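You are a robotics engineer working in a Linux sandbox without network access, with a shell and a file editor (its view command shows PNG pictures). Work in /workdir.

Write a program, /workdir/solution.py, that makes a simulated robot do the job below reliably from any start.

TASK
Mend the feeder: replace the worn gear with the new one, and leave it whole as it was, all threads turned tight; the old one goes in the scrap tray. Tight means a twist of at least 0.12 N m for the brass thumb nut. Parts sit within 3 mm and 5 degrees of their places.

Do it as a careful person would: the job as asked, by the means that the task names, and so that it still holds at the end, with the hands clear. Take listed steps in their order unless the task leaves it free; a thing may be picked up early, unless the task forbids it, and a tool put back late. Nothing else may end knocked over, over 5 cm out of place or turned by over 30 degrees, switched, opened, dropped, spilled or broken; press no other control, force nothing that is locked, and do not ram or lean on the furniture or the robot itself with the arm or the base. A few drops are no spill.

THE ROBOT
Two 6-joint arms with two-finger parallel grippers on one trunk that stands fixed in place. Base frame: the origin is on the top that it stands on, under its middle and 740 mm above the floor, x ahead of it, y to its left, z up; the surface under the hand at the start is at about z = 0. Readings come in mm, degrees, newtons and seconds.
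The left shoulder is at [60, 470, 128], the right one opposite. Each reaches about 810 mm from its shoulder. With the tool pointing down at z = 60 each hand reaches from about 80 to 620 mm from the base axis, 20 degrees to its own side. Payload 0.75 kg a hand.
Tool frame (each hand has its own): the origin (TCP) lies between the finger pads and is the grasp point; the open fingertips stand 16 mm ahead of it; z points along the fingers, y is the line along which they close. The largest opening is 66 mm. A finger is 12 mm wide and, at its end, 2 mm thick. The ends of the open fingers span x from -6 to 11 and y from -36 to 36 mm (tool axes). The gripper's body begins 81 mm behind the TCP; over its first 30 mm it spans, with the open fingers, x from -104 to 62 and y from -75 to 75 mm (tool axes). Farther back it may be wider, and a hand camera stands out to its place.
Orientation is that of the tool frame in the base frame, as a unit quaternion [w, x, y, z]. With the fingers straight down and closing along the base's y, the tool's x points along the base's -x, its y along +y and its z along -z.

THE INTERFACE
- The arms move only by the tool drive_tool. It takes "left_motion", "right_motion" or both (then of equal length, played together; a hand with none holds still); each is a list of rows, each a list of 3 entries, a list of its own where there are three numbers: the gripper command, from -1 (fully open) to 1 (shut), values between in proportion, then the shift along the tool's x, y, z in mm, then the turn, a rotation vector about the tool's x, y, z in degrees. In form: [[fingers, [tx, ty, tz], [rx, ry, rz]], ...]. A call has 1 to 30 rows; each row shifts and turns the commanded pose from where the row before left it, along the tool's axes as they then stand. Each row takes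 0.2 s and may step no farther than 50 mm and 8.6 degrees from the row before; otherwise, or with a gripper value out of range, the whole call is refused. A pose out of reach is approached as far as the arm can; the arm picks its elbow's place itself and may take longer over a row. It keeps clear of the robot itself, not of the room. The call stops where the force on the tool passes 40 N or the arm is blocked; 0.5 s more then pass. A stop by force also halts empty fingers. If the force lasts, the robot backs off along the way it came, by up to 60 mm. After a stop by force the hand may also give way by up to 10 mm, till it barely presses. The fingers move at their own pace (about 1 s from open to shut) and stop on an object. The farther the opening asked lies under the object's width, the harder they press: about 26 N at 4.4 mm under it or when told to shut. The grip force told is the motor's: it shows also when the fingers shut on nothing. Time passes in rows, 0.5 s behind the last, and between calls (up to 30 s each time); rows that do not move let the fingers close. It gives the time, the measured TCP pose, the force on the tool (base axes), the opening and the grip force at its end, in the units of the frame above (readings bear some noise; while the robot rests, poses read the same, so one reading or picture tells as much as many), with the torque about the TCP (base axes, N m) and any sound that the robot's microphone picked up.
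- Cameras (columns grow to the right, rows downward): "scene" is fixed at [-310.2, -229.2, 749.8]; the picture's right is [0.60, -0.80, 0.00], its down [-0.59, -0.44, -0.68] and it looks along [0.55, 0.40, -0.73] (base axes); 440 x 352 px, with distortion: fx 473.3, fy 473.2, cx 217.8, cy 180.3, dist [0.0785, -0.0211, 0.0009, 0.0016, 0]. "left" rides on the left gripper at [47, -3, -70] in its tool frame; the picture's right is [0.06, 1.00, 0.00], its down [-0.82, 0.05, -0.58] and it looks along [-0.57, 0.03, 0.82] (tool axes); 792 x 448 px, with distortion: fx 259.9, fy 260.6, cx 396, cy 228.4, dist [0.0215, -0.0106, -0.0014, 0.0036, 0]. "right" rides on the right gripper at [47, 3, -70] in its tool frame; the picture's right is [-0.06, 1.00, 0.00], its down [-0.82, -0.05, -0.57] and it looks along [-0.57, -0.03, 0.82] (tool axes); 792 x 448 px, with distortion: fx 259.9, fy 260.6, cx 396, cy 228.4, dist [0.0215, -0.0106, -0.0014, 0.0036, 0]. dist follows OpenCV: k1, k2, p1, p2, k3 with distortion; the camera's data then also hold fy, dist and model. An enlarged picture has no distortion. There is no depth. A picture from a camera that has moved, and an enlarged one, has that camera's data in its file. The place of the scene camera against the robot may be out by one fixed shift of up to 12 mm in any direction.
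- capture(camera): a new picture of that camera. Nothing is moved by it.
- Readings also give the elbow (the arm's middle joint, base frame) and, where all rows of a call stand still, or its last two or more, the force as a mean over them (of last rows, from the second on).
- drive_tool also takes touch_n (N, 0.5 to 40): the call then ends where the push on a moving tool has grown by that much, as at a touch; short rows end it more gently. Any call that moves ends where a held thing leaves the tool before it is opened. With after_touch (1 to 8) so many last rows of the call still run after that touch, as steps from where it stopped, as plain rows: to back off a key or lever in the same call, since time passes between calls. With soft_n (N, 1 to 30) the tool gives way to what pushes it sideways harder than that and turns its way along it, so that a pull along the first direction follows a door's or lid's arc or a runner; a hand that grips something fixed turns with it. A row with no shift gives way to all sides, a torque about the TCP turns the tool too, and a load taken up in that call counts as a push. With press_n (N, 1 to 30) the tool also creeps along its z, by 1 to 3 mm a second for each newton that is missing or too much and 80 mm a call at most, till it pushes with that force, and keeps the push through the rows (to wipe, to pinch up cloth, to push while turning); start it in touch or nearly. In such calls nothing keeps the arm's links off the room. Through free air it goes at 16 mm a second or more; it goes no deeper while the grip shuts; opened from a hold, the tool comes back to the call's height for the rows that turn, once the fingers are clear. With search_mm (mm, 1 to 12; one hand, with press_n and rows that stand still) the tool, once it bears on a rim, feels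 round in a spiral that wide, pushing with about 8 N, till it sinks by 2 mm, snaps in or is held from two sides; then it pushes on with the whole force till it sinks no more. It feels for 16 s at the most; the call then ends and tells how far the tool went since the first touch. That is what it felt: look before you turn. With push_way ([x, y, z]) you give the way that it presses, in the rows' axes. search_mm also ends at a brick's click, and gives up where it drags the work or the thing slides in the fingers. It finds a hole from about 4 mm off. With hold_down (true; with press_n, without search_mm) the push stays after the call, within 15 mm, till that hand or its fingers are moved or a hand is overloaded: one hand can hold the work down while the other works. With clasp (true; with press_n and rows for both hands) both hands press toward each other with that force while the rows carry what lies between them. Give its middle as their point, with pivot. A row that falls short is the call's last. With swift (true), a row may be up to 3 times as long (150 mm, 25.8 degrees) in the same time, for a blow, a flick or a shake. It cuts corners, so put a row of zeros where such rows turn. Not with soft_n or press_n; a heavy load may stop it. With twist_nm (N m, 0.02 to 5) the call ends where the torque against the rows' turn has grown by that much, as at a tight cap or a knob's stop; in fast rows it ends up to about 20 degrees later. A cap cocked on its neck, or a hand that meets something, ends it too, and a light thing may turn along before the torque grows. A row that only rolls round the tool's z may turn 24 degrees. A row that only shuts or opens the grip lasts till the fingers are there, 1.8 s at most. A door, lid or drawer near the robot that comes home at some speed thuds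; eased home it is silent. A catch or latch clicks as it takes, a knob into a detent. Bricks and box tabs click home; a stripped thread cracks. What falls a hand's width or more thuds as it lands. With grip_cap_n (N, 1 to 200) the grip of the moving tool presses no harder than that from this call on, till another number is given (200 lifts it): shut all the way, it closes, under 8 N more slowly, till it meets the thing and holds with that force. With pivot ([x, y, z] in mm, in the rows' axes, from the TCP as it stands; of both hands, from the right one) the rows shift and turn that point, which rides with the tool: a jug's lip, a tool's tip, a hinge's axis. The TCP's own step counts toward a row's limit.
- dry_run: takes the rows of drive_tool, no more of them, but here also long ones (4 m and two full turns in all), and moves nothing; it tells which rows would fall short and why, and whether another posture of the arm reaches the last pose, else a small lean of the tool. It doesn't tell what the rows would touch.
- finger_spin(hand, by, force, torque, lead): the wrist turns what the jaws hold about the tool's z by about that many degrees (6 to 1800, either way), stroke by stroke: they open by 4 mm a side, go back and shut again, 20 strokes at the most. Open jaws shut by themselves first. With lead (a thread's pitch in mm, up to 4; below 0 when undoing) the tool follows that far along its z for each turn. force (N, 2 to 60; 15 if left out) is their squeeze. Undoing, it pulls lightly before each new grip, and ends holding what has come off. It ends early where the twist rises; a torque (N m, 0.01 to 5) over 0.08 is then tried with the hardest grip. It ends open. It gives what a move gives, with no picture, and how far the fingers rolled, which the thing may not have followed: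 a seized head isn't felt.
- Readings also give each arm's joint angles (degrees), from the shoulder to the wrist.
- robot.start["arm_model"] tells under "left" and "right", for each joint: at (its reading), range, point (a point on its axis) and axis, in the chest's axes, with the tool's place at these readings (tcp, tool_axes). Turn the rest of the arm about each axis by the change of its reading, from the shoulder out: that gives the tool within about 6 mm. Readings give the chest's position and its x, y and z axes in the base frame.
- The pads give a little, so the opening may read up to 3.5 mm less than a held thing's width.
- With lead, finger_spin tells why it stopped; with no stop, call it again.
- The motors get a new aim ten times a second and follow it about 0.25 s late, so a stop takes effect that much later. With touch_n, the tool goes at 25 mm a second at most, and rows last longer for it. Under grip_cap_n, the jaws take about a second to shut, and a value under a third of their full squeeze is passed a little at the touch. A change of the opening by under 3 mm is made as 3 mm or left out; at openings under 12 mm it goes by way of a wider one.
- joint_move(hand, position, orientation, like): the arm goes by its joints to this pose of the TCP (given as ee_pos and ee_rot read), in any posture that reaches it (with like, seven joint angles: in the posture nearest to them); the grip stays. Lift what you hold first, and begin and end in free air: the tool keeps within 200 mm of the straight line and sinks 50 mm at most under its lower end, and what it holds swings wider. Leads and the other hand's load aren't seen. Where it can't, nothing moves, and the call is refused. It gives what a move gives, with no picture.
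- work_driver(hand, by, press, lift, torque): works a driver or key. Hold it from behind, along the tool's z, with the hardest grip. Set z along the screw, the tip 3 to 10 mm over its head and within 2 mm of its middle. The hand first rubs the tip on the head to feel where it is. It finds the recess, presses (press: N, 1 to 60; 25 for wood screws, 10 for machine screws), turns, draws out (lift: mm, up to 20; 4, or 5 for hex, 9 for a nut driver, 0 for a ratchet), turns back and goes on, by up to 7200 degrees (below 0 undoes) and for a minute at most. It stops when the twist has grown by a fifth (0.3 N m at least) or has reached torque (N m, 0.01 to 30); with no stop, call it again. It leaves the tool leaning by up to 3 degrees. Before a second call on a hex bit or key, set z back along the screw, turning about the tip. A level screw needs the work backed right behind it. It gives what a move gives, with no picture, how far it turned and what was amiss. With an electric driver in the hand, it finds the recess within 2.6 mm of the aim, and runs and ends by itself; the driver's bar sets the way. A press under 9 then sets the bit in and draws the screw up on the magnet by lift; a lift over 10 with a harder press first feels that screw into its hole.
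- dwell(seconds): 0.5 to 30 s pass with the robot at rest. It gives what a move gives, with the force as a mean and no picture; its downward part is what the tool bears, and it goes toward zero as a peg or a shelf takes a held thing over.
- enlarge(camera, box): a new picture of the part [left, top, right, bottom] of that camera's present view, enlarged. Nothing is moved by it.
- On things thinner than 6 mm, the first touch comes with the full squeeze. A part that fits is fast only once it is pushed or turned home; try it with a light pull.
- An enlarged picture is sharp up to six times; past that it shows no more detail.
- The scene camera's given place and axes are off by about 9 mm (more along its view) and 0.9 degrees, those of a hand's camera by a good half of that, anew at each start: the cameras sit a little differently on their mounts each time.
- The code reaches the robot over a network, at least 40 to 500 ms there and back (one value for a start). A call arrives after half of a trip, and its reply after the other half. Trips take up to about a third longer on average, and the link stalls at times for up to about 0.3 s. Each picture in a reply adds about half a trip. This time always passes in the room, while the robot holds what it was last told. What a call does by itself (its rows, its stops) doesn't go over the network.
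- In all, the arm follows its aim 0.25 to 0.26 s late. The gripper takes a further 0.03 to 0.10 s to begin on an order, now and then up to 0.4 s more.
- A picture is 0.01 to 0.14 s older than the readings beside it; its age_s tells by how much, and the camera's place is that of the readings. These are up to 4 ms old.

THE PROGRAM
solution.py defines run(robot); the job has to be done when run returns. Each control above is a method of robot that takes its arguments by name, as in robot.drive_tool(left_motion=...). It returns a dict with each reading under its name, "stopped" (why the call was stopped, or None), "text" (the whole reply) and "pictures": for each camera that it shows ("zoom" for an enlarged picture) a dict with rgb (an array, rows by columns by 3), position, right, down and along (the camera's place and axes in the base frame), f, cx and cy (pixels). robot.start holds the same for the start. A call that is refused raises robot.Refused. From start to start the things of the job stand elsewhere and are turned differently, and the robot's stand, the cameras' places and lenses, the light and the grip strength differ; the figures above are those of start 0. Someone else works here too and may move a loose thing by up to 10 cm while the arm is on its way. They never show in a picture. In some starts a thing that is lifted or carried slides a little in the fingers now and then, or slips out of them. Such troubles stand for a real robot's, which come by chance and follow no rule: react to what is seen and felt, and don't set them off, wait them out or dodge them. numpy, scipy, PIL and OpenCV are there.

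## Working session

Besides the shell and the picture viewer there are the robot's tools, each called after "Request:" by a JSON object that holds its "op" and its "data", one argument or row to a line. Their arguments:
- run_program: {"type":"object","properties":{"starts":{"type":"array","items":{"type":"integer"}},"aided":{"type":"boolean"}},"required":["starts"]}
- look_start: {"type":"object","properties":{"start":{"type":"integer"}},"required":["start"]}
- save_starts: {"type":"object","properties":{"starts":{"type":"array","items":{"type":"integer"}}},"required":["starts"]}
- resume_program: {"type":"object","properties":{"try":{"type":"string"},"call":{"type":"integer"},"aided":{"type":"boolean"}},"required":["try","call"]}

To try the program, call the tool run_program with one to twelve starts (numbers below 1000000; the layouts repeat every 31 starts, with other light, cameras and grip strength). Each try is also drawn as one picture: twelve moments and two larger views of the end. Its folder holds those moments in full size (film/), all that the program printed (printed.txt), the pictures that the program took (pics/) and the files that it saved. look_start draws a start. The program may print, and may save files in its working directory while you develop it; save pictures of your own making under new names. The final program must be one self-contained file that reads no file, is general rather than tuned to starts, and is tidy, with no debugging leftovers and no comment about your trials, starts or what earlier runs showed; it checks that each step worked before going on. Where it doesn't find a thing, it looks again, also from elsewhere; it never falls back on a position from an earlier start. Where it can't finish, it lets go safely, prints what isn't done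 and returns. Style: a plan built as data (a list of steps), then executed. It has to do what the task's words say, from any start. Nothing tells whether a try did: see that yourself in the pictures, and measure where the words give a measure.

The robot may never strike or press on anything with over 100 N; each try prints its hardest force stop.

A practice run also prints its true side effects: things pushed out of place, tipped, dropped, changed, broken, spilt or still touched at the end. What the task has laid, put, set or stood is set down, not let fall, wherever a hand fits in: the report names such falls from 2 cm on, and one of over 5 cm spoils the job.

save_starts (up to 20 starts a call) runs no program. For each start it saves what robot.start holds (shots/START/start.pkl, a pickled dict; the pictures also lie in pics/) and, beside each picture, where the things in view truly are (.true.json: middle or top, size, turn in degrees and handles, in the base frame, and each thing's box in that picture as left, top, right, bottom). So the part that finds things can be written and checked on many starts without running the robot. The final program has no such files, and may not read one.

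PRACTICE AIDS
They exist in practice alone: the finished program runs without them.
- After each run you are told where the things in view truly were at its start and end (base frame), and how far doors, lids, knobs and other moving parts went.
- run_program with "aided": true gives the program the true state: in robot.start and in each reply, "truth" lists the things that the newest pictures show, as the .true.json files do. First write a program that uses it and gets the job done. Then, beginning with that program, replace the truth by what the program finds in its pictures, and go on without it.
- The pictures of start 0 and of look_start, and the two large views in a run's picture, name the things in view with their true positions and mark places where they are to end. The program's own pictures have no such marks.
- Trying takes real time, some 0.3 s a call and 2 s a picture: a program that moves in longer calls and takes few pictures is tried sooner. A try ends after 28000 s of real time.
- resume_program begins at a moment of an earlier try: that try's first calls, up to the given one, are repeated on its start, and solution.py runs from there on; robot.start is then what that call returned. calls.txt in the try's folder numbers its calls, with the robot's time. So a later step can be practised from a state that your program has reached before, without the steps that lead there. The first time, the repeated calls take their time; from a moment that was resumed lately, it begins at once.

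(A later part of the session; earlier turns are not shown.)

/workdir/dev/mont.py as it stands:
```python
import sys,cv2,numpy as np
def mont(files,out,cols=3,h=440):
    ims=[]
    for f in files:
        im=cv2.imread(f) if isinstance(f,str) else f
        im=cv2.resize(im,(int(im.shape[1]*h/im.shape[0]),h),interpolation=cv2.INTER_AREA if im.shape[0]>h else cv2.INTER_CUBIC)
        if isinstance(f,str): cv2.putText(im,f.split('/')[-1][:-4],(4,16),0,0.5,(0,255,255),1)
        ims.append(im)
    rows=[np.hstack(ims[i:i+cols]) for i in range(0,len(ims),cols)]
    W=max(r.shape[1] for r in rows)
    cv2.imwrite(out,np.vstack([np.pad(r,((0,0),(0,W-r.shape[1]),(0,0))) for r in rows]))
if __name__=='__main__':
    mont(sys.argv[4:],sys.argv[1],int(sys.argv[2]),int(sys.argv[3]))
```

View /workdir/tmp/m.png

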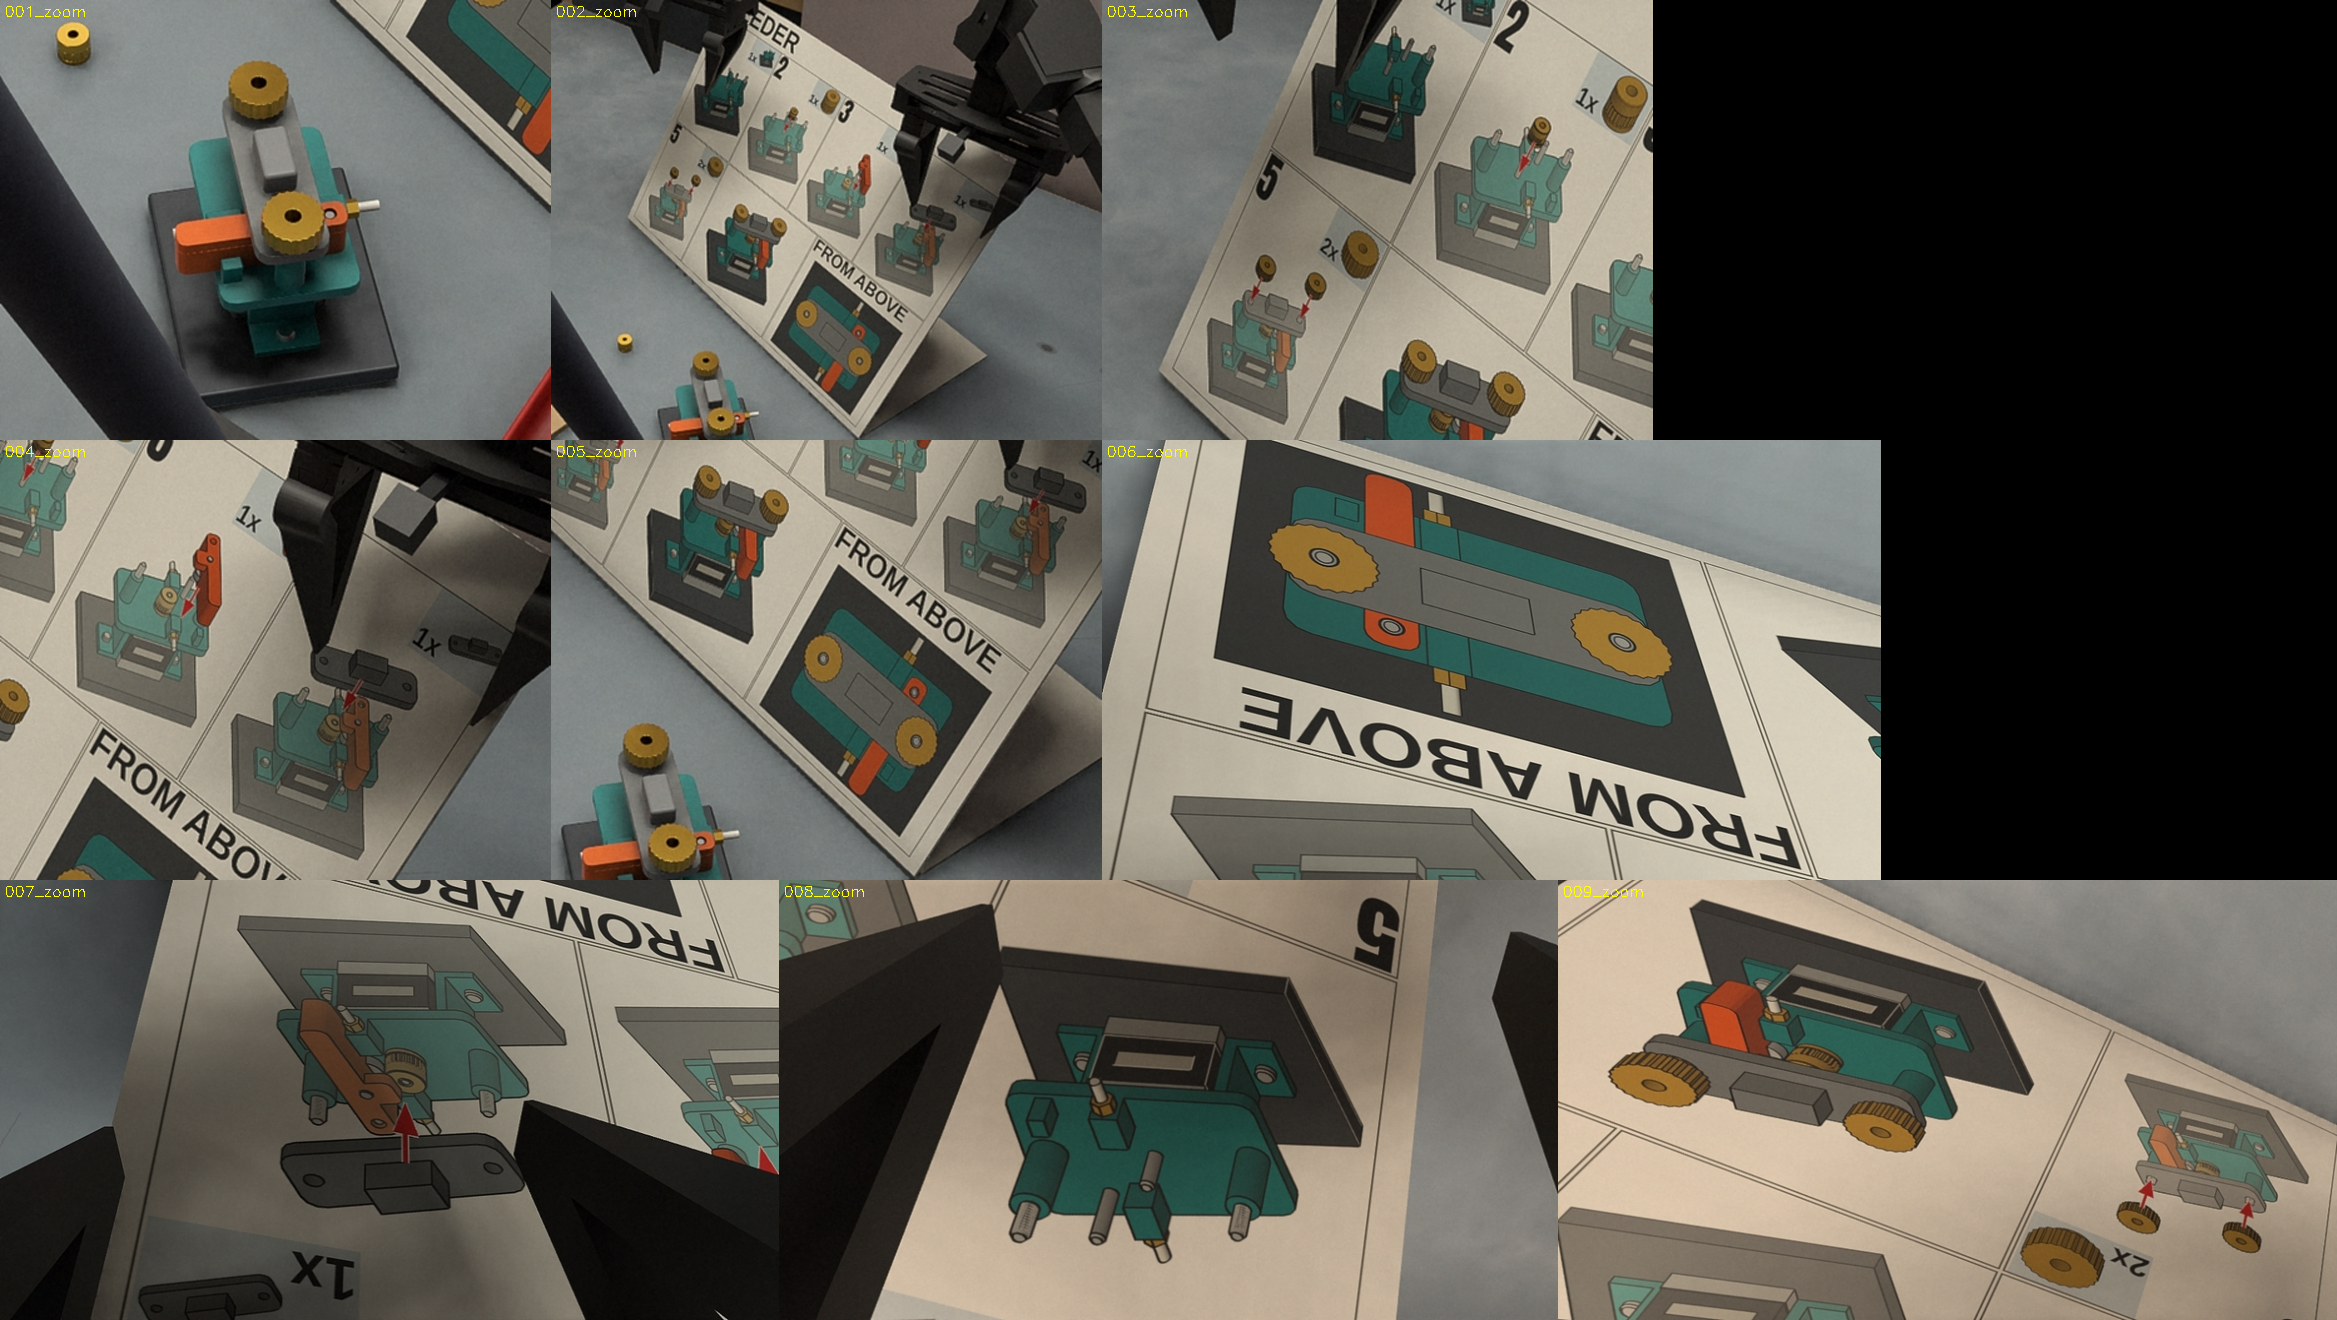

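```bash
cd /workdir; cat > dev/sheet.py <<'E'
import pickle,json,numpy as np,cv2,sys
ims=[]
for s in range(36):
    st=pickle.load(open(f'shots/{s}/start.pkl','rb'))
    im=st['pictures']['scene']['rgb'][:,:,::-1].copy()
    cv2.putText(im,str(s),(5,20),0,0.7,(0,255,255),2)
    ims.append(im)
    T=[]
    for c in('scene','left','right'):T+=json.load(open(f'shots/{s}/pics/000_{c}.true.json'))['things']
    D={t['name']:t for t in T if 'centre' in t}
    f=lambda n:('%4d %4d %4d'%(*D[n]['centre'][:2],D[n]['yaw']) if n in D else ' '*14)
    print('%2d'%s,'F',f('filament feeder'),'| G',f('new gear'),D.get('new gear',{}).get('centre',[0,0,0])[2],'| B',f('spares board'),'| T',f('scrap tray'),'| L',f('feeder leaflet'), [n for n in D if n not in('filament feeder','new gear','spares board','scrap tray','feeder leaflet','brass thumb nut','idler lever','feeder cover','worn gear')])
a=ims[16:36]
cv2.imwrite(f'tmp/sheet0.png',np.vstack([np.hstack(a[i:i+5]) for i in range(0,20,5)]))
E
python3 dev/sheet.py
```

```text
 0 F  137   63 -133 | G  195  219 -144 7.0 | B   77  272 -100 | T  149 -116  -88 | L  392  122 -108 []
 1 F  132  -17 -110 | G   99  177  -93 16.0 | B   82  224  -64 | T   40 -172 -102 | L  322   67  -89 []
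 2 F  161   -2  -58 | G  136  284   71 16.0 | B   94  239  -59 | T  177 -254  -76 | L  396  -93  -84 []
 3 F  214   43  -59 | G  121  252 -144 16.0 | B  157  272 -118 | T  132 -117  -70 | L  415   98  -94 []
 4 F  181   58  -91 | G  153  305   96 7.0 | B   53  221  -98 | T  120 -111  -72 | L  370   30  -88 []
 5 F  158   22  -63 | G   71  311   65 16.0 | B  119  231 -103 | T  129 -185  -77 | L  375  157  -99 []
 6 F  190   70 -162 | G  157  228  -54 16.0 | B  141  267 -112 | T  125 -131  -70 | L  395   31  -89 []
 7 F  144  -11  106 | G  132 -181   99 16.0 | B   95 -223  110 | T   43  197   65 | L                []
 8 F  169  -20  135 | G   74 -184  -79 16.0 | B   38 -225   66 | T   22  164  115 | L                []
 9 F  140   45   52 | G   50 -155  154 16.0 | B                | T   73  203   93 | L                []
10 F  217   39 -107 | G  153  242   98 16.0 | B   92  232  -78 | T  123 -131  -83 | L  422  171  -82 []
11 F  161   48  -22 | G  172  332  104 16.0 | B  135  265  -72 | T  133 -155  -94 | L  409  133  -74 []
12 F  209   31  -63 | G  138  230  102 16.0 | B  154  252 -126 | T  167 -121  -71 | L  396  133  -89 []
13 F  130  -53  -13 | G  195  209   23 16.0 | B                | T  157 -241 -105 | L  393  -27  -86 []
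14 F  229   40  -75 | G   92  264 -122 16.0 | B  166  222  -69 | T  143 -154  -51 | L  412   64  -92 []
15 F  123   21   65 | G   98 -160   -1 16.0 | B                | T                | L                []
16 F  141  -54 -130 | G  193  275  -64 16.0 | B  151  233  -82 | T  136 -244 -110 | L  423  -38 -110 []
17 F  209  -55  122 | G  142 -254  -51 16.0 | B  172 -288   99 | T  132  168   59 | L                []
18 F  200  104 -147 | G  121  287 -143 16.0 | B  161  301  -60 | T  184 -128  -84 | L  423  178  -98 []
19 F  155  -37  -88 | G   70  239  -67 16.0 | B  109  240 -102 | T  189 -236  -80 | L  370   12  -86 []
20 F  158   38  -80 | G  105  214  -99 16.0 | B  183  264 -108 | T  130 -152  -63 | L  405  161  -88 []
21 F  184   25 -127 | G  154  332  107 7.0 | B  109  203  -80 | T  195 -128  -95 | L  397  -32  -94 []
22 F  117    7   97 | G   41 -201  173 16.0 | B   38 -235   56 | T   11  152   65 | L                []
23 F  211   14  -93 | G   79  273 -111 8.0 | B  153  244 -112 | T  192 -247 -121 | L  409   65  -97 []
24 F  130  -21   51 | G   46 -248  102 16.0 | B   95 -219  101 | T   -1  200   77 | L                []
25 F  143  -53  114 | G  119 -238  -80 16.0 | B   84 -231   74 | T   63  140  105 | L                []
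26 F  139   38  114 | G   10 -208   49 16.0 | B                | T                | L                []
27 F  226   68  -71 | G  155  321  159 16.0 | B  155  288 -125 | T  123 -139 -116 | L  424   96  -93 []
28 F  135  -25  126 | G  102 -168 -164 16.0 | B  126 -229   74 | T   16  193   77 | L                []
29 F  222  121 -103 | G  165  236   12 16.0 | B  189  319  -67 | T                | L  422  128  -96 []
30 F  183  -72 -103 | G  134  273  -66 16.0 | B  137  196  -69 | T  122 -228  -53 | L  402  -66  -87 []
31 F  137   63 -133 | G  195  219 -144 7.0 | B   77  272 -100 | T  150 -116  -88 | L  392  122 -108 []
32 F  132  -17 -110 | G   99  177  -93 16.0 | B   82  224  -64 | T   40 -172 -102 | L  322   67  -89 []
33 F  161   -2  -58 | G  136  284   71 16.0 | B   94  239  -59 | T  177 -254  -76 | L  396  -93  -84 []
34 F  214   43  -59 | G  121  252 -144 16.0 | B  157  272 -118 | T  132 -117  -70 | L  415   98  -94 []
35 F  181   58  -91 | G  153  305   96 7.0 | B   53  221  -98 | T  120 -111  -72 | L  370   30  -88 []
```

View /workdir/tmp/sheet0.png

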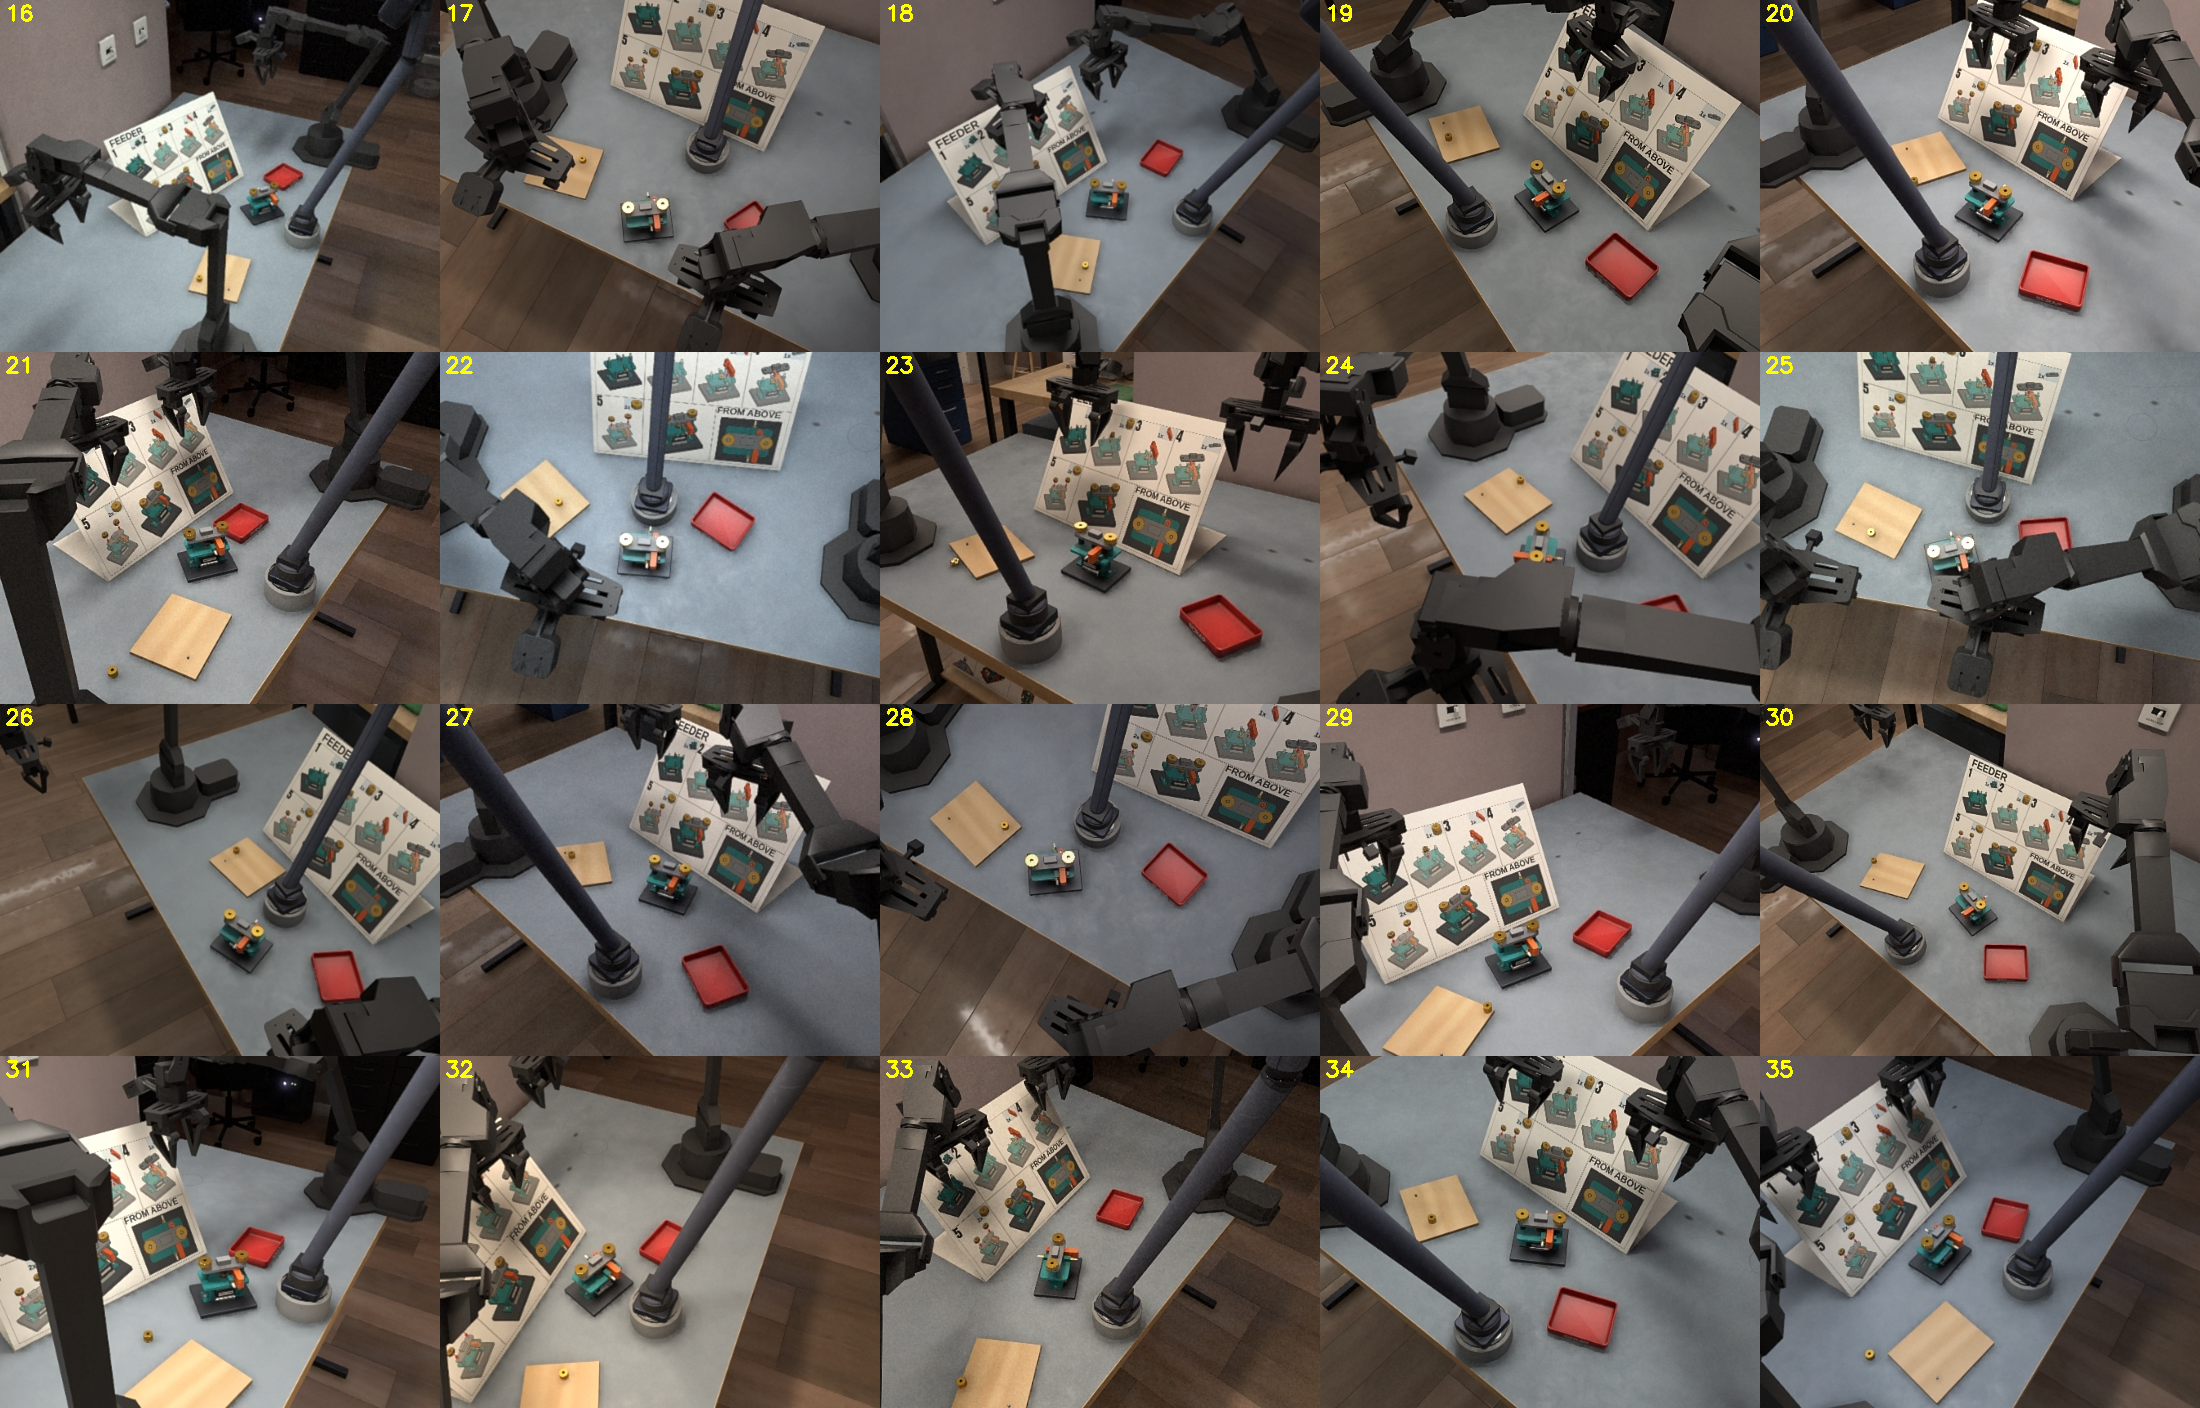

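```bash
cd /workdir; python3 - <<'E'
import json,pickle,numpy as np
for s in range(31):
    T=json.load(open(f'shots/{s}/pics/000_scene.true.json'))['things']
    D={t['name']:t for t in T if 'centre' in t}
    g=D['new gear']; 
    b=D.get('spares board')
    rel=None
    if b:
        a=np.radians(b['yaw']);d=np.array(g['centre'][:2])-b['centre'][:2]
        rel=np.round([d[0]*np.cos(a)+d[1]*np.sin(a),-d[0]*np.sin(a)+d[1]*np.cos(a)])
    F=D['filament feeder'];l=D.get('idler lever');a=np.radians(F['yaw'])
    d=np.array(l['centre'][:2])-F['centre'][:2] if l else np.zeros(2)
    st=pickle.load(open(f'shots/{s}/start.pkl','rb'))
    print(s,g['size'],g['tilt'],g['foot_top_z'],rel,b and b['size'],'lever',l and (l['yaw']-F['yaw']),np.round([d[0]*np.cos(a)+d[1]*np.sin(a),-d[0]*np.sin(a)+d[1]*np.cos(a)],1), st['pictures']['left']['f'],st['pictures']['left']['rgb'].shape[:2],st['arm_model']['left']['point'][0],st['left_ee_rot'])
E
cat > solution.py <<'E'
import numpy as np
def run(robot):
    p=robot.start['pictures']['scene']
    for t in robot.start['truth']:
        if t['name'] in('new gear','filament feeder'):
            d=np.array(t['centre'])-p['position']
            u=p['cx']+p['f']*d@p['right']/(d@p['along']);v=p['cy']+p['f']*d@p['down']/(d@p['along'])
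            w=36
            r=robot.enlarge(camera='scene',box=[int(max(0,u-w)),int(max(0,v-w*.8)),int(min(440,u+w)),int(min(352,v+w*.8))])
E
```

```text
0 [16.0, 16.0, 14.0] 0 [0.0, 14.0] [ 32. 125.] [150.0, 130.0, 15.0] lever 0.0 [15.3 -9. ] 259.9 (448, 792) [60.0, 470.0, -48.0] [-0.006, 0.002, 1.0, 0.003]
1 [16.0, 16.0, 14.0] 0 [9.0, 23.0] [50. -5.] [150.0, 130.0, 15.0] lever 0.0 [15.1 -9.4] 259.9 (448, 792) [60.0, 470.0, -48.0] [-0.003, 0.004, 1.0, 0.006]
2 [16.0, 16.0, 14.0] 0 [9.0, 23.0] [-17.  59.] [150.0, 130.0, 15.0] lever 0.0 [15.8 -8.7] 259.9 (448, 792) [60.0, 470.0, -48.0] [-0.005, 0.003, 1.0, 0.008]
3 [16.0, 16.0, 14.0] 0 [9.0, 23.0] [ 35. -22.] [150.0, 130.0, 15.0] lever 0.0 [14.6 -8.8] 259.9 (448, 792) [60.0, 470.0, -48.0] [-0.005, 0.002, 1.0, 0.006]
4 [16.0, 16.0, 14.0] 0 [0.0, 14.0] [-97.  87.] [150.0, 130.0, 15.0] lever 0.0 [15.2 -9.7] 259.9 (448, 792) [60.0, 470.0, -48.0] [-0.004, 0.002, 1.0, 0.005]
5 [16.0, 16.0, 14.0] 0 [9.0, 23.0] [-67. -65.] [150.0, 130.0, 15.0] lever 0.0 [15.6 -9.1] 259.9 (448, 792) [60.0, 470.0, -48.0] [-0.005, 0.003, 1.0, 0.006]
6 [16.0, 16.0, 14.0] 0 [9.0, 23.0] [30. 29.] [150.0, 130.0, 15.0] lever 0.0 [14.9 -9.1] 259.9 (448, 792) [60.0, 470.0, -48.0] [-0.004, 0.002, 1.0, 0.006]
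7 [16.0, 16.0, 14.0] 0 [9.0, 23.0] [ 27. -49.] [150.0, 130.0, 15.0] lever 0.0 [14.  -9.2] 259.9 (448, 792) [60.0, 470.0, -48.0] [-0.005, 0.002, 1.0, 0.005]
8 [16.0, 16.0, 14.0] 0 [9.0, 23.0] [ 52. -16.] [150.0, 130.0, 15.0] lever 0.0 [14.1 -8.5] 259.9 (448, 792) [60.0, 470.0, -48.0] [-0.005, 0.002, 1.0, 0.005]
9 [16.0, 16.0, 14.0] 0 [9.0, 23.0] None None lever 0.0 [14.6 -8.9] 259.9 (448, 792) [60.0, 470.0, -48.0] [-0.006, 0.0, 1.0, 0.001]
10 [16.0, 16.0, 14.0] 0 [9.0, 23.0] [ 3. 62.] [150.0, 130.0, 15.0] lever 0.0 [15.3 -8.9] 259.9 (448, 792) [60.0, 470.0, -48.0] [-0.005, 0.004, 1.0, 0.006]
11 [16.0, 16.0, 14.0] 0 [9.0, 23.0] [-52.  56.] [150.0, 130.0, 15.0] lever 0.0 [15.4 -8.9] 259.9 (448, 792) [60.0, 470.0, -48.0] [-0.005, 0.003, 1.0, 0.006]
12 [16.0, 16.0, 14.0] 0 [9.0, 23.0] [27. -0.] [150.0, 130.0, 15.0] lever 0.0 [14.7 -8.6] 259.9 (448, 792) [60.0, 470.0, -48.0] [-0.005, 0.003, 1.0, 0.007]
13 [16.0, 16.0, 14.0] 0 [9.0, 23.0] None None lever 0.0 [15.6 -9.7] 259.9 (448, 792) [60.0, 470.0, -48.0] [-0.007, 0.0, 1.0, 0.0]
14 [16.0, 16.0, 14.0] 0 [9.0, 23.0] [-66. -54.] [150.0, 130.0, 15.0] lever 0.0 [15.1 -9.2] 259.9 (448, 792) [60.0, 470.0, -48.0] [-0.004, 0.003, 1.0, 0.006]
15 [16.0, 16.0, 14.0] 0 [9.0, 23.0] None None lever 0.0 [15.  -8.5] 259.9 (448, 792) [60.0, 470.0, -48.0] [-0.006, 0.0, 1.0, 0.003]
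16 [16.0, 16.0, 14.0] 0 [9.0, 23.0] [-36.  47.] [150.0, 130.0, 15.0] lever 0.0 [14.8 -9.8] 259.9 (448, 792) [60.0, 470.0, -48.0] [-0.006, 0.0, 1.0, -0.001]
17 [16.0, 16.0, 14.0] 0 [9.0, 23.0] [38. 24.] [150.0, 130.0, 15.0] lever 0.0 [14.4 -9. ] 259.9 (448, 792) [60.0, 470.0, -48.0] [-0.005, 0.002, 1.0, 0.006]
18 [16.0, 16.0, 14.0] 0 [9.0, 23.0] [ -8. -42.] [150.0, 130.0, 15.0] lever 0.0 [14.8 -8.4] 259.9 (448, 792) [60.0, 470.0, -48.0] [-0.004, 0.002, 1.0, 0.004]
19 [16.0, 16.0, 14.0] 0 [9.0, 23.0] [  9. -38.] [150.0, 130.0, 15.0] lever 0.0 [14.7 -9.5] 259.9 (448, 792) [60.0, 470.0, -48.0] [-0.004, 0.003, 1.0, 0.008]
20 [16.0, 16.0, 14.0] 0 [9.0, 23.0] [ 72. -59.] [150.0, 130.0, 15.0] lever 0.0 [14.7 -8.7] 259.9 (448, 792) [60.0, 470.0, -48.0] [-0.004, 0.002, 1.0, 0.005]
21 [16.0, 16.0, 14.0] 0 [0.0, 14.0] [-119.   67.] [150.0, 130.0, 15.0] lever 0.0 [ 15. -10.] 259.9 (448, 792) [60.0, 470.0, -48.0] [-0.005, 0.003, 1.0, 0.006]
22 [16.0, 16.0, 14.0] 0 [9.0, 23.0] [30. 17.] [150.0, 130.0, 15.0] lever 0.0 [15.  -8.9] 259.9 (448, 792) [60.0, 470.0, -48.0] [-0.006, 0.0, 1.0, 0.003]
23 [16.0, 16.0, 14.0] 90 [-1.0, 17.0] [  1. -79.] [150.0, 130.0, 15.0] lever 0.0 [15.5 -8.2] 259.9 (448, 792) [60.0, 470.0, -48.0] [-0.005, 0.003, 1.0, 0.006]
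24 [16.0, 16.0, 14.0] 0 [9.0, 23.0] [-19.  54.] [150.0, 130.0, 15.0] lever 0.0 [14.7 -8.7] 259.9 (448, 792) [60.0, 470.0, -48.0] [-0.005, 0.002, 1.0, 0.004]
25 [16.0, 16.0, 14.0] 0 [9.0, 23.0] [  3. -36.] [150.0, 130.0, 15.0] lever 0.0 [14.7 -8.7] 259.9 (448, 792) [60.0, 470.0, -48.0] [-0.004, 0.003, 1.0, 0.008]
26 [16.0, 16.0, 14.0] 0 [9.0, 23.0] None None lever 0.0 [14.7 -8.7] 259.9 (448, 792) [60.0, 470.0, -48.0] [-0.005, 0.0, 1.0, 0.003]
27 [16.0, 16.0, 14.0] 0 [9.0, 23.0] [-27. -19.] [150.0, 130.0, 15.0] lever 0.0 [15.1 -8.4] 259.9 (448, 792) [60.0, 470.0, -48.0] [-0.005, 0.002, 1.0, 0.005]
28 [16.0, 16.0, 14.0] 0 [9.0, 23.0] [52. 40.] [150.0, 130.0, 15.0] lever 0.0 [14.3 -9.2] 259.9 (448, 792) [60.0, 470.0, -48.0] [-0.006, 0.002, 1.0, 0.005]
29 [16.0, 16.0, 14.0] 0 [9.0, 23.0] [ 67. -55.] [150.0, 130.0, 15.0] lever 0.0 [15.4 -8.8] 259.9 (448, 792) [60.0, 470.0, -48.0] [-0.005, 0.0, 1.0, 0.004]
30 [16.0, 16.0, 14.0] 0 [9.0, 23.0] [-73.  25.] [150.0, 130.0, 15.0] lever 0.0 [14.4 -9. ] 259.9 (448, 792) [60.0, 470.0, -48.0] [-0.007, 0.003, 1.0, 0.002]
```

Request:
{"op": "run_program", "data": {
  "starts": [23,2,4,8,14,22],
  "aided": true
}}

```text
start 23: the program ran to its end; ended at 1 s after 2 calls; force stops 0; side effects: none; picture: runs/005_start23/film.png
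truly, at the start (base frame, mm): filament feeder middle [211.0, 14.0, 46.0], turned -93.0 degrees; new gear middle [79.0, 273.0, 8.0], turned -111.0 degrees; idler lever middle [202.0, -1.0, 68.0], turned -93.0 degrees; feeder cover middle [211.0, 14.0, 89.0], turned -93.0 degrees; brass thumb nut middle [214.0, 49.0, 93.0], turned -93.0 degrees; brass thumb nut middle [209.0, -21.0, 93.0], turned -93.0 degrees; worn gear middle [211.0, 14.0, 65.0], turned -93.0 degrees; scrap tray top [192.0, -247.0, 4.0], turned -121.0 degrees; feeder leaflet middle [409.0, 65.0, 133.0], turned -97.0 degrees; scrap tray middle [192.0, -247.0, 11.0], turned -121.0 degrees; spares board middle [153.0, 244.0, 8.0], turned -112.0 degrees
truly, at the end (base frame, mm): filament feeder middle [211.0, 14.0, 46.0], turned -93.0 degrees; new gear middle [79.0, 273.0, 8.0], turned -111.0 degrees; idler lever middle [202.0, -1.0, 68.0], turned -93.0 degrees; feeder cover middle [211.0, 14.0, 89.0], turned -93.0 degrees; brass thumb nut middle [214.0, 49.0, 93.0], turned -93.0 degrees; brass thumb nut middle [209.0, -21.0, 93.0], turned -93.0 degrees; worn gear middle [211.0, 14.0, 65.0], turned -93.0 degrees; scrap tray top [192.0, -247.0, 4.0], turned -121.0 degrees; feeder leaflet middle [409.0, 65.0, 133.0], turned -97.0 degrees; scrap tray middle [192.0, -247.0, 11.0], turned -121.0 degrees; spares board middle [153.0, 244.0, 8.0], turned -112.0 degrees

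start 2: the program ran to its end; ended at 1 s after 2 calls; force stops 0; side effects: none; picture: runs/005_start2/film.png
truly, at the start (base frame, mm): filament feeder middle [161.0, -2.0, 46.0], turned -58.0 degrees; new gear middle [136.0, 284.0, 16.0], turned 71.0 degrees; idler lever middle [162.0, -20.0, 68.0], turned -58.0 degrees; feeder cover middle [161.0, -2.0, 89.0], turned -58.0 degrees; brass thumb nut middle [143.0, 27.0, 93.0], turned -58.0 degrees; brass thumb nut middle [180.0, -32.0, 93.0], turned -58.0 degrees; worn gear middle [161.0, -2.0, 65.0], turned -58.0 degrees; scrap tray top [177.0, -254.0, 4.0], turned -76.0 degrees; feeder leaflet middle [396.0, -93.0, 133.0], turned -84.0 degrees; scrap tray middle [177.0, -254.0, 11.0], turned -76.0 degrees; spares board middle [94.0, 239.0, 8.0], turned -59.0 degrees
truly, at the end (base frame, mm): filament feeder middle [161.0, -2.0, 46.0], turned -58.0 degrees; new gear middle [136.0, 284.0, 16.0], turned 71.0 degrees; idler lever middle [162.0, -20.0, 68.0], turned -58.0 degrees; feeder cover middle [161.0, -2.0, 89.0], turned -58.0 degrees; brass thumb nut middle [143.0, 27.0, 93.0], turned -58.0 degrees; brass thumb nut middle [180.0, -32.0, 93.0], turned -58.0 degrees; worn gear middle [161.0, -2.0, 65.0], turned -58.0 degrees; scrap tray top [177.0, -254.0, 4.0], turned -76.0 degrees; feeder leaflet middle [396.0, -93.0, 133.0], turned -84.0 degrees; scrap tray middle [177.0, -254.0, 11.0], turned -76.0 degrees; spares board middle [94.0, 239.0, 8.0], turned -59.0 degrees

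start 4: the program ran to its end; ended at 1 s after 2 calls; force stops 0; side effects: none; picture: runs/005_start4/film.png
truly, at the start (base frame, mm): filament feeder middle [181.0, 58.0, 46.0], turned -91.0 degrees; new gear middle [153.0, 305.0, 7.0], turned 96.0 degrees; idler lever middle [171.0, 43.0, 68.0], turned -91.0 degrees; feeder cover middle [181.0, 58.0, 89.0], turned -91.0 degrees; brass thumb nut middle [181.0, 93.0, 93.0], turned -91.0 degrees; brass thumb nut middle [180.0, 23.0, 93.0], turned -91.0 degrees; worn gear middle [181.0, 58.0, 65.0], turned -91.0 degrees; scrap tray top [120.0, -111.0, 4.0], turned -72.0 degrees; feeder leaflet middle [370.0, 30.0, 133.0], turned -88.0 degrees; scrap tray middle [120.0, -111.0, 11.0], turned -72.0 degrees; spares board middle [53.0, 221.0, 8.0], turned -98.0 degrees
truly, at the end (base frame, mm): filament feeder middle [181.0, 58.0, 46.0], turned -91.0 degrees; new gear middle [153.0, 305.0, 7.0], turned 96.0 degrees; idler lever middle [171.0, 43.0, 68.0], turned -91.0 degrees; feeder cover middle [181.0, 58.0, 89.0], turned -91.0 degrees; brass thumb nut middle [181.0, 93.0, 93.0], turned -91.0 degrees; brass thumb nut middle [180.0, 23.0, 93.0], turned -91.0 degrees; worn gear middle [181.0, 58.0, 65.0], turned -91.0 degrees; scrap tray top [120.0, -111.0, 4.0], turned -72.0 degrees; feeder leaflet middle [370.0, 30.0, 133.0], turned -88.0 degrees; scrap tray middle [120.0, -111.0, 11.0], turned -72.0 degrees; spares board middle [53.0, 221.0, 8.0], turned -98.0 degrees

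start 8: the program ran to its end; ended at 1 s after 2 calls; force stops 0; side effects: none; picture: runs/005_start8/film.png
truly, at the start (base frame, mm): filament feeder middle [169.0, -20.0, 46.0], turned 135.0 degrees; new gear middle [74.0, -184.0, 16.0], turned -79.0 degrees; idler lever middle [165.0, -4.0, 68.0], turned 135.0 degrees; feeder cover middle [169.0, -20.0, 89.0], turned 135.0 degrees; brass thumb nut middle [194.0, -45.0, 93.0], turned 135.0 degrees; brass thumb nut middle [144.0, 4.0, 93.0], turned 135.0 degrees; scrap tray top [22.0, 164.0, 4.0], turned 115.0 degrees; spares board middle [38.0, -225.0, 8.0], turned 66.0 degrees; scrap tray middle [22.0, 164.0, 11.0], turned 115.0 degrees
truly, at the end (base frame, mm): filament feeder middle [169.0, -20.0, 46.0], turned 135.0 degrees; new gear middle [74.0, -184.0, 16.0], turned -79.0 degrees; idler lever middle [165.0, -4.0, 68.0], turned 135.0 degrees; feeder cover middle [169.0, -20.0, 89.0], turned 135.0 degrees; brass thumb nut middle [194.0, -45.0, 93.0], turned 135.0 degrees; brass thumb nut middle [144.0, 4.0, 93.0], turned 135.0 degrees; scrap tray top [22.0, 164.0, 4.0], turned 115.0 degrees; spares board middle [38.0, -225.0, 8.0], turned 66.0 degrees; scrap tray middle [22.0, 164.0, 11.0], turned 115.0 degrees

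start 14: the program ran to its end; ended at 0 s after 2 calls; force stops 0; side effects: none; picture: runs/005_start14/film.png
truly, at the start (base frame, mm): filament feeder middle [229.0, 40.0, 46.0], turned -75.0 degrees; new gear middle [92.0, 264.0, 16.0], turned -122.0 degrees; idler lever middle [224.0, 23.0, 68.0], turned -75.0 degrees; feeder cover middle [229.0, 40.0, 89.0], turned -75.0 degrees; brass thumb nut middle [220.0, 74.0, 93.0], turned -75.0 degrees; brass thumb nut middle [238.0, 6.0, 93.0], turned -75.0 degrees; worn gear middle [229.0, 40.0, 65.0], turned -75.0 degrees; scrap tray top [143.0, -154.0, 4.0], turned -51.0 degrees; feeder leaflet middle [412.0, 64.0, 133.0], turned -92.0 degrees; spares board middle [166.0, 222.0, 8.0], turned -69.0 degrees; scrap tray middle [143.0, -154.0, 11.0], turned -51.0 degrees
truly, at the end (base frame, mm): filament feeder middle [229.0, 40.0, 46.0], turned -75.0 degrees; new gear middle [92.0, 264.0, 16.0], turned -122.0 degrees; idler lever middle [224.0, 23.0, 68.0], turned -75.0 degrees; feeder cover middle [229.0, 40.0, 89.0], turned -75.0 degrees; brass thumb nut middle [220.0, 74.0, 93.0], turned -75.0 degrees; brass thumb nut middle [238.0, 6.0, 93.0], turned -75.0 degrees; worn gear middle [229.0, 40.0, 65.0], turned -75.0 degrees; scrap tray top [143.0, -154.0, 4.0], turned -51.0 degrees; feeder leaflet middle [412.0, 64.0, 133.0], turned -92.0 degrees; spares board middle [166.0, 222.0, 8.0], turned -69.0 degrees; scrap tray middle [143.0, -154.0, 11.0], turned -51.0 degrees

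start 22: the program ran to its end; ended at 1 s after 2 calls; force stops 0; side effects: none; picture: runs/005_start22/film.png
truly, at the start (base frame, mm): filament feeder middle [117.0, 7.0, 46.0], turned 97.0 degrees; new gear middle [41.0, -201.0, 16.0], turned 173.0 degrees; idler lever middle [124.0, 23.0, 68.0], turned 97.0 degrees; feeder cover middle [117.0, 7.0, 89.0], turned 97.0 degrees; brass thumb nut middle [122.0, -28.0, 93.0], turned 97.0 degrees; brass thumb nut middle [113.0, 42.0, 93.0], turned 97.0 degrees; scrap tray top [11.0, 152.0, 4.0], turned 65.0 degrees; spares board middle [38.0, -235.0, 8.0], turned 56.0 degrees; scrap tray middle [11.0, 152.0, 11.0], turned 65.0 degrees
truly, at the end (base frame, mm): filament feeder middle [117.0, 7.0, 46.0], turned 97.0 degrees; new gear middle [41.0, -201.0, 16.0], turned 173.0 degrees; idler lever middle [124.0, 23.0, 68.0], turned 97.0 degrees; feeder cover middle [117.0, 7.0, 89.0], turned 97.0 degrees; brass thumb nut middle [122.0, -28.0, 93.0], turned 97.0 degrees; brass thumb nut middle [113.0, 42.0, 93.0], turned 97.0 degrees; scrap tray top [11.0, 152.0, 4.0], turned 65.0 degrees; spares board middle [38.0, -235.0, 8.0], turned 56.0 degrees; scrap tray middle [11.0, 152.0, 11.0], turned 65.0 degrees
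```

```bash
cd /workdir; python3 dev/mont.py tmp/m.png 4 350 runs/005_start*/pics/*zoom*.png
```

```text
(no output)
```

View /workdir/tmp/m.png

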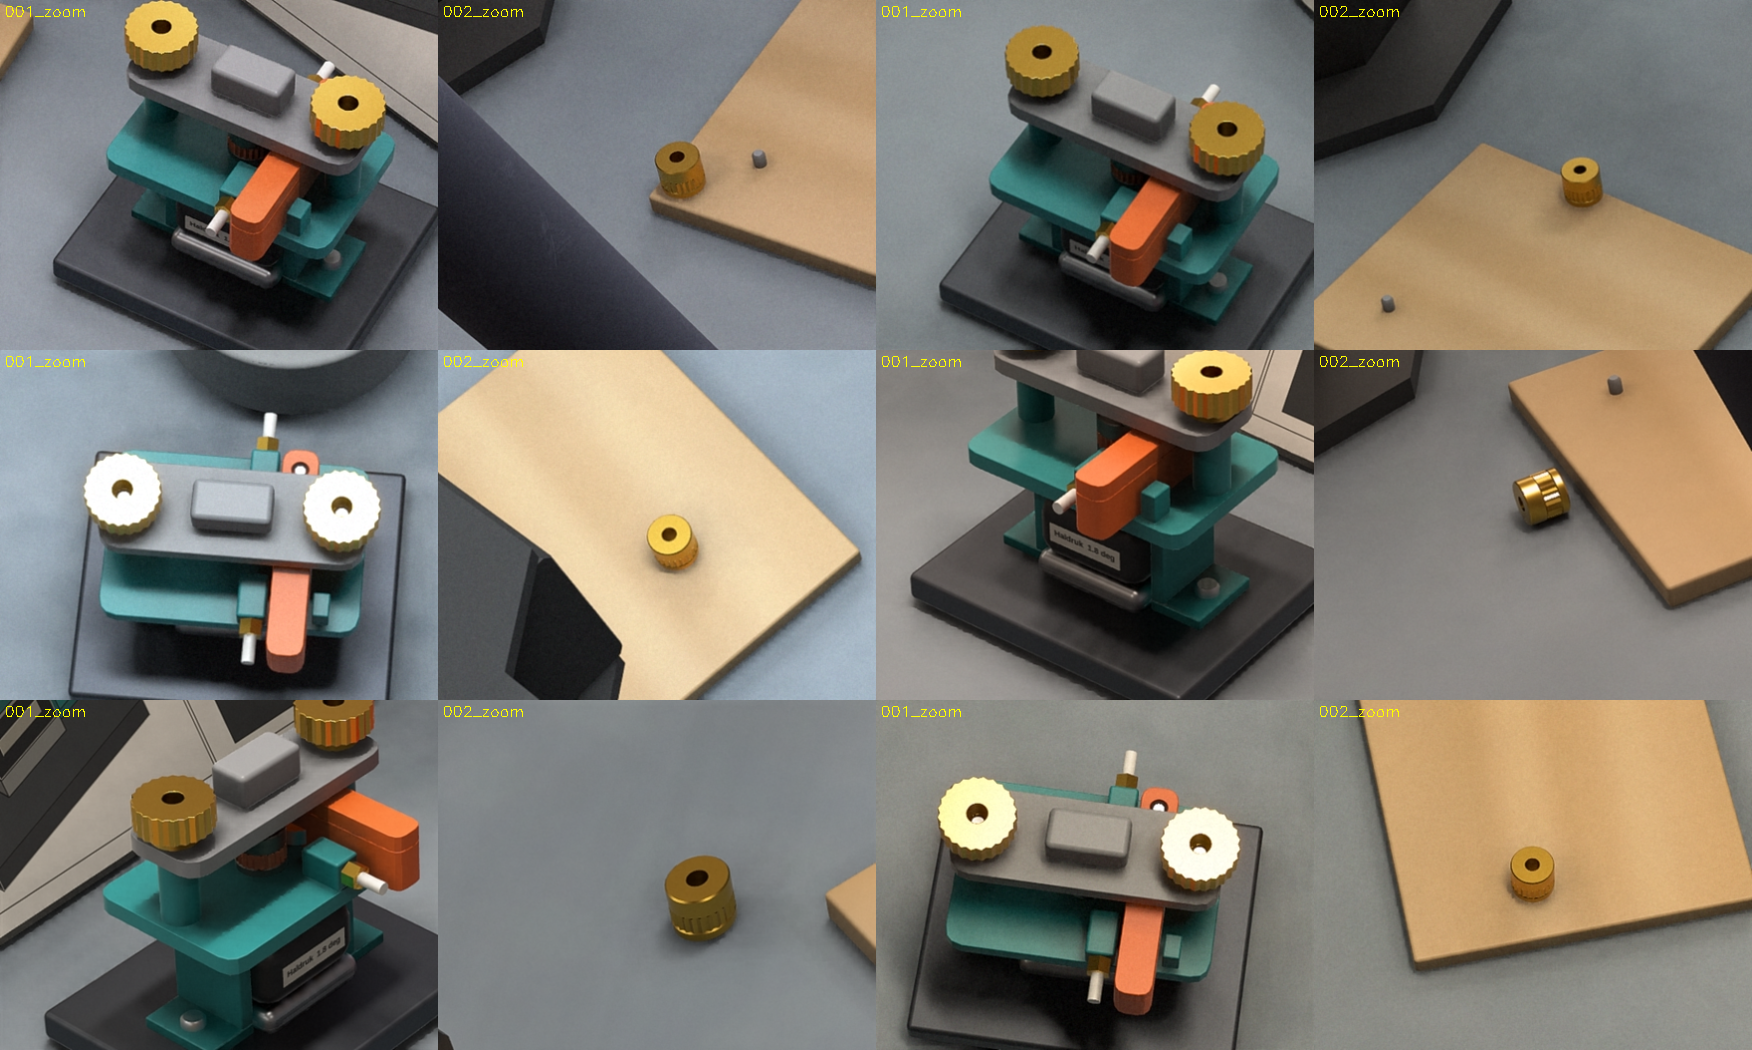

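```bash
cd /workdir; cat > solution.py <<'E'
import numpy as np, time, pickle
from scipy.spatial.transform import Rotation as Rot
np.set_printoptions(precision=2,suppress=True,linewidth=200)
def pose(r,h):
    q=r[h+'_ee_rot'];return np.array(r[h+'_ee_pos']),Rot.from_quat([q[1],q[2],q[3],q[0]]).as_matrix()
DOWN=np.diag([-1.,1,-1])
def rz(a):return Rot.from_euler('z',a,degrees=True).as_matrix()
def run(robot):
    h='left'
    p,R=pose(robot.start,h)
    st={'p':p,'R':R}
    def go(p1,R1,g=-1,step=30,hold=0,**k):
        p0,R0=st['p'],st['R'];p1=np.array(p1,float)
        rv=Rot.from_matrix(R0.T@R1).as_rotvec(degrees=True)
        n=int(max(1,np.ceil(np.linalg.norm(p1-p0)/step),np.ceil(np.linalg.norm(rv)/8)))
        rows=[];Rc=R0
        for i in range(n):
            rows.append([g,list(Rc.T@(p1-p0)/n),list(rv/n)]);Rc=Rc@Rot.from_rotvec(rv/n,degrees=True).as_matrix()
        rows+=[[g,[0,0,0],[0,0,0]]]*hold
        t=time.time()
        r=robot.drive_tool(**{h+'_motion':rows},**k)
        st['p'],st['R']=p1,R1
        pm,Rm=pose(r,h)
        print('cmd',p1,'err',pm-p1,Rot.from_matrix(Rm@R1.T).as_rotvec(degrees=True),'F',r[h+'_force'],'t',r['clock'],r['stopped'],list(r['pictures']),round(time.time()-t,2))
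        return r
    r=go([181,58,260],DOWN)
    print(r['text']);print({k:v for k,v in r.items() if k not in('text','pictures')})
    go([181,58,260],DOWN,hold=3)
    go([181,58,260],DOWN,hold=3)
    t=time.time();r=robot.capture(camera=h);print(r['text'],list(r),time.time()-t)
    go([181,58,180],DOWN)
    robot.capture(camera=h)
    go([181,58,130],DOWN)
    robot.capture(camera=h)
    t=time.time();r=robot.enlarge(camera=h,box=[264,50,528,200]);print(r['text'],time.time()-t)
    for ax in range(3):
        for s in (1,-1):
            for i in range(8):
                d=np.zeros(3);d[ax]=s*1.0
                go(st['p']+d,DOWN)
    print(robot.dry_run(left_motion=[[-1,[0,0,0],[0,0,a]] for a in [30]*12])['text'])
    print(robot.dry_run(left_motion=[[-1,[0,0,0],[0,0,a]] for a in [-30]*12])['text'])
    r=robot.finger_spin(hand=h,by=-200,force=15,lead=-1)
    print(r['text'])
E
```

```text
(no output)
```

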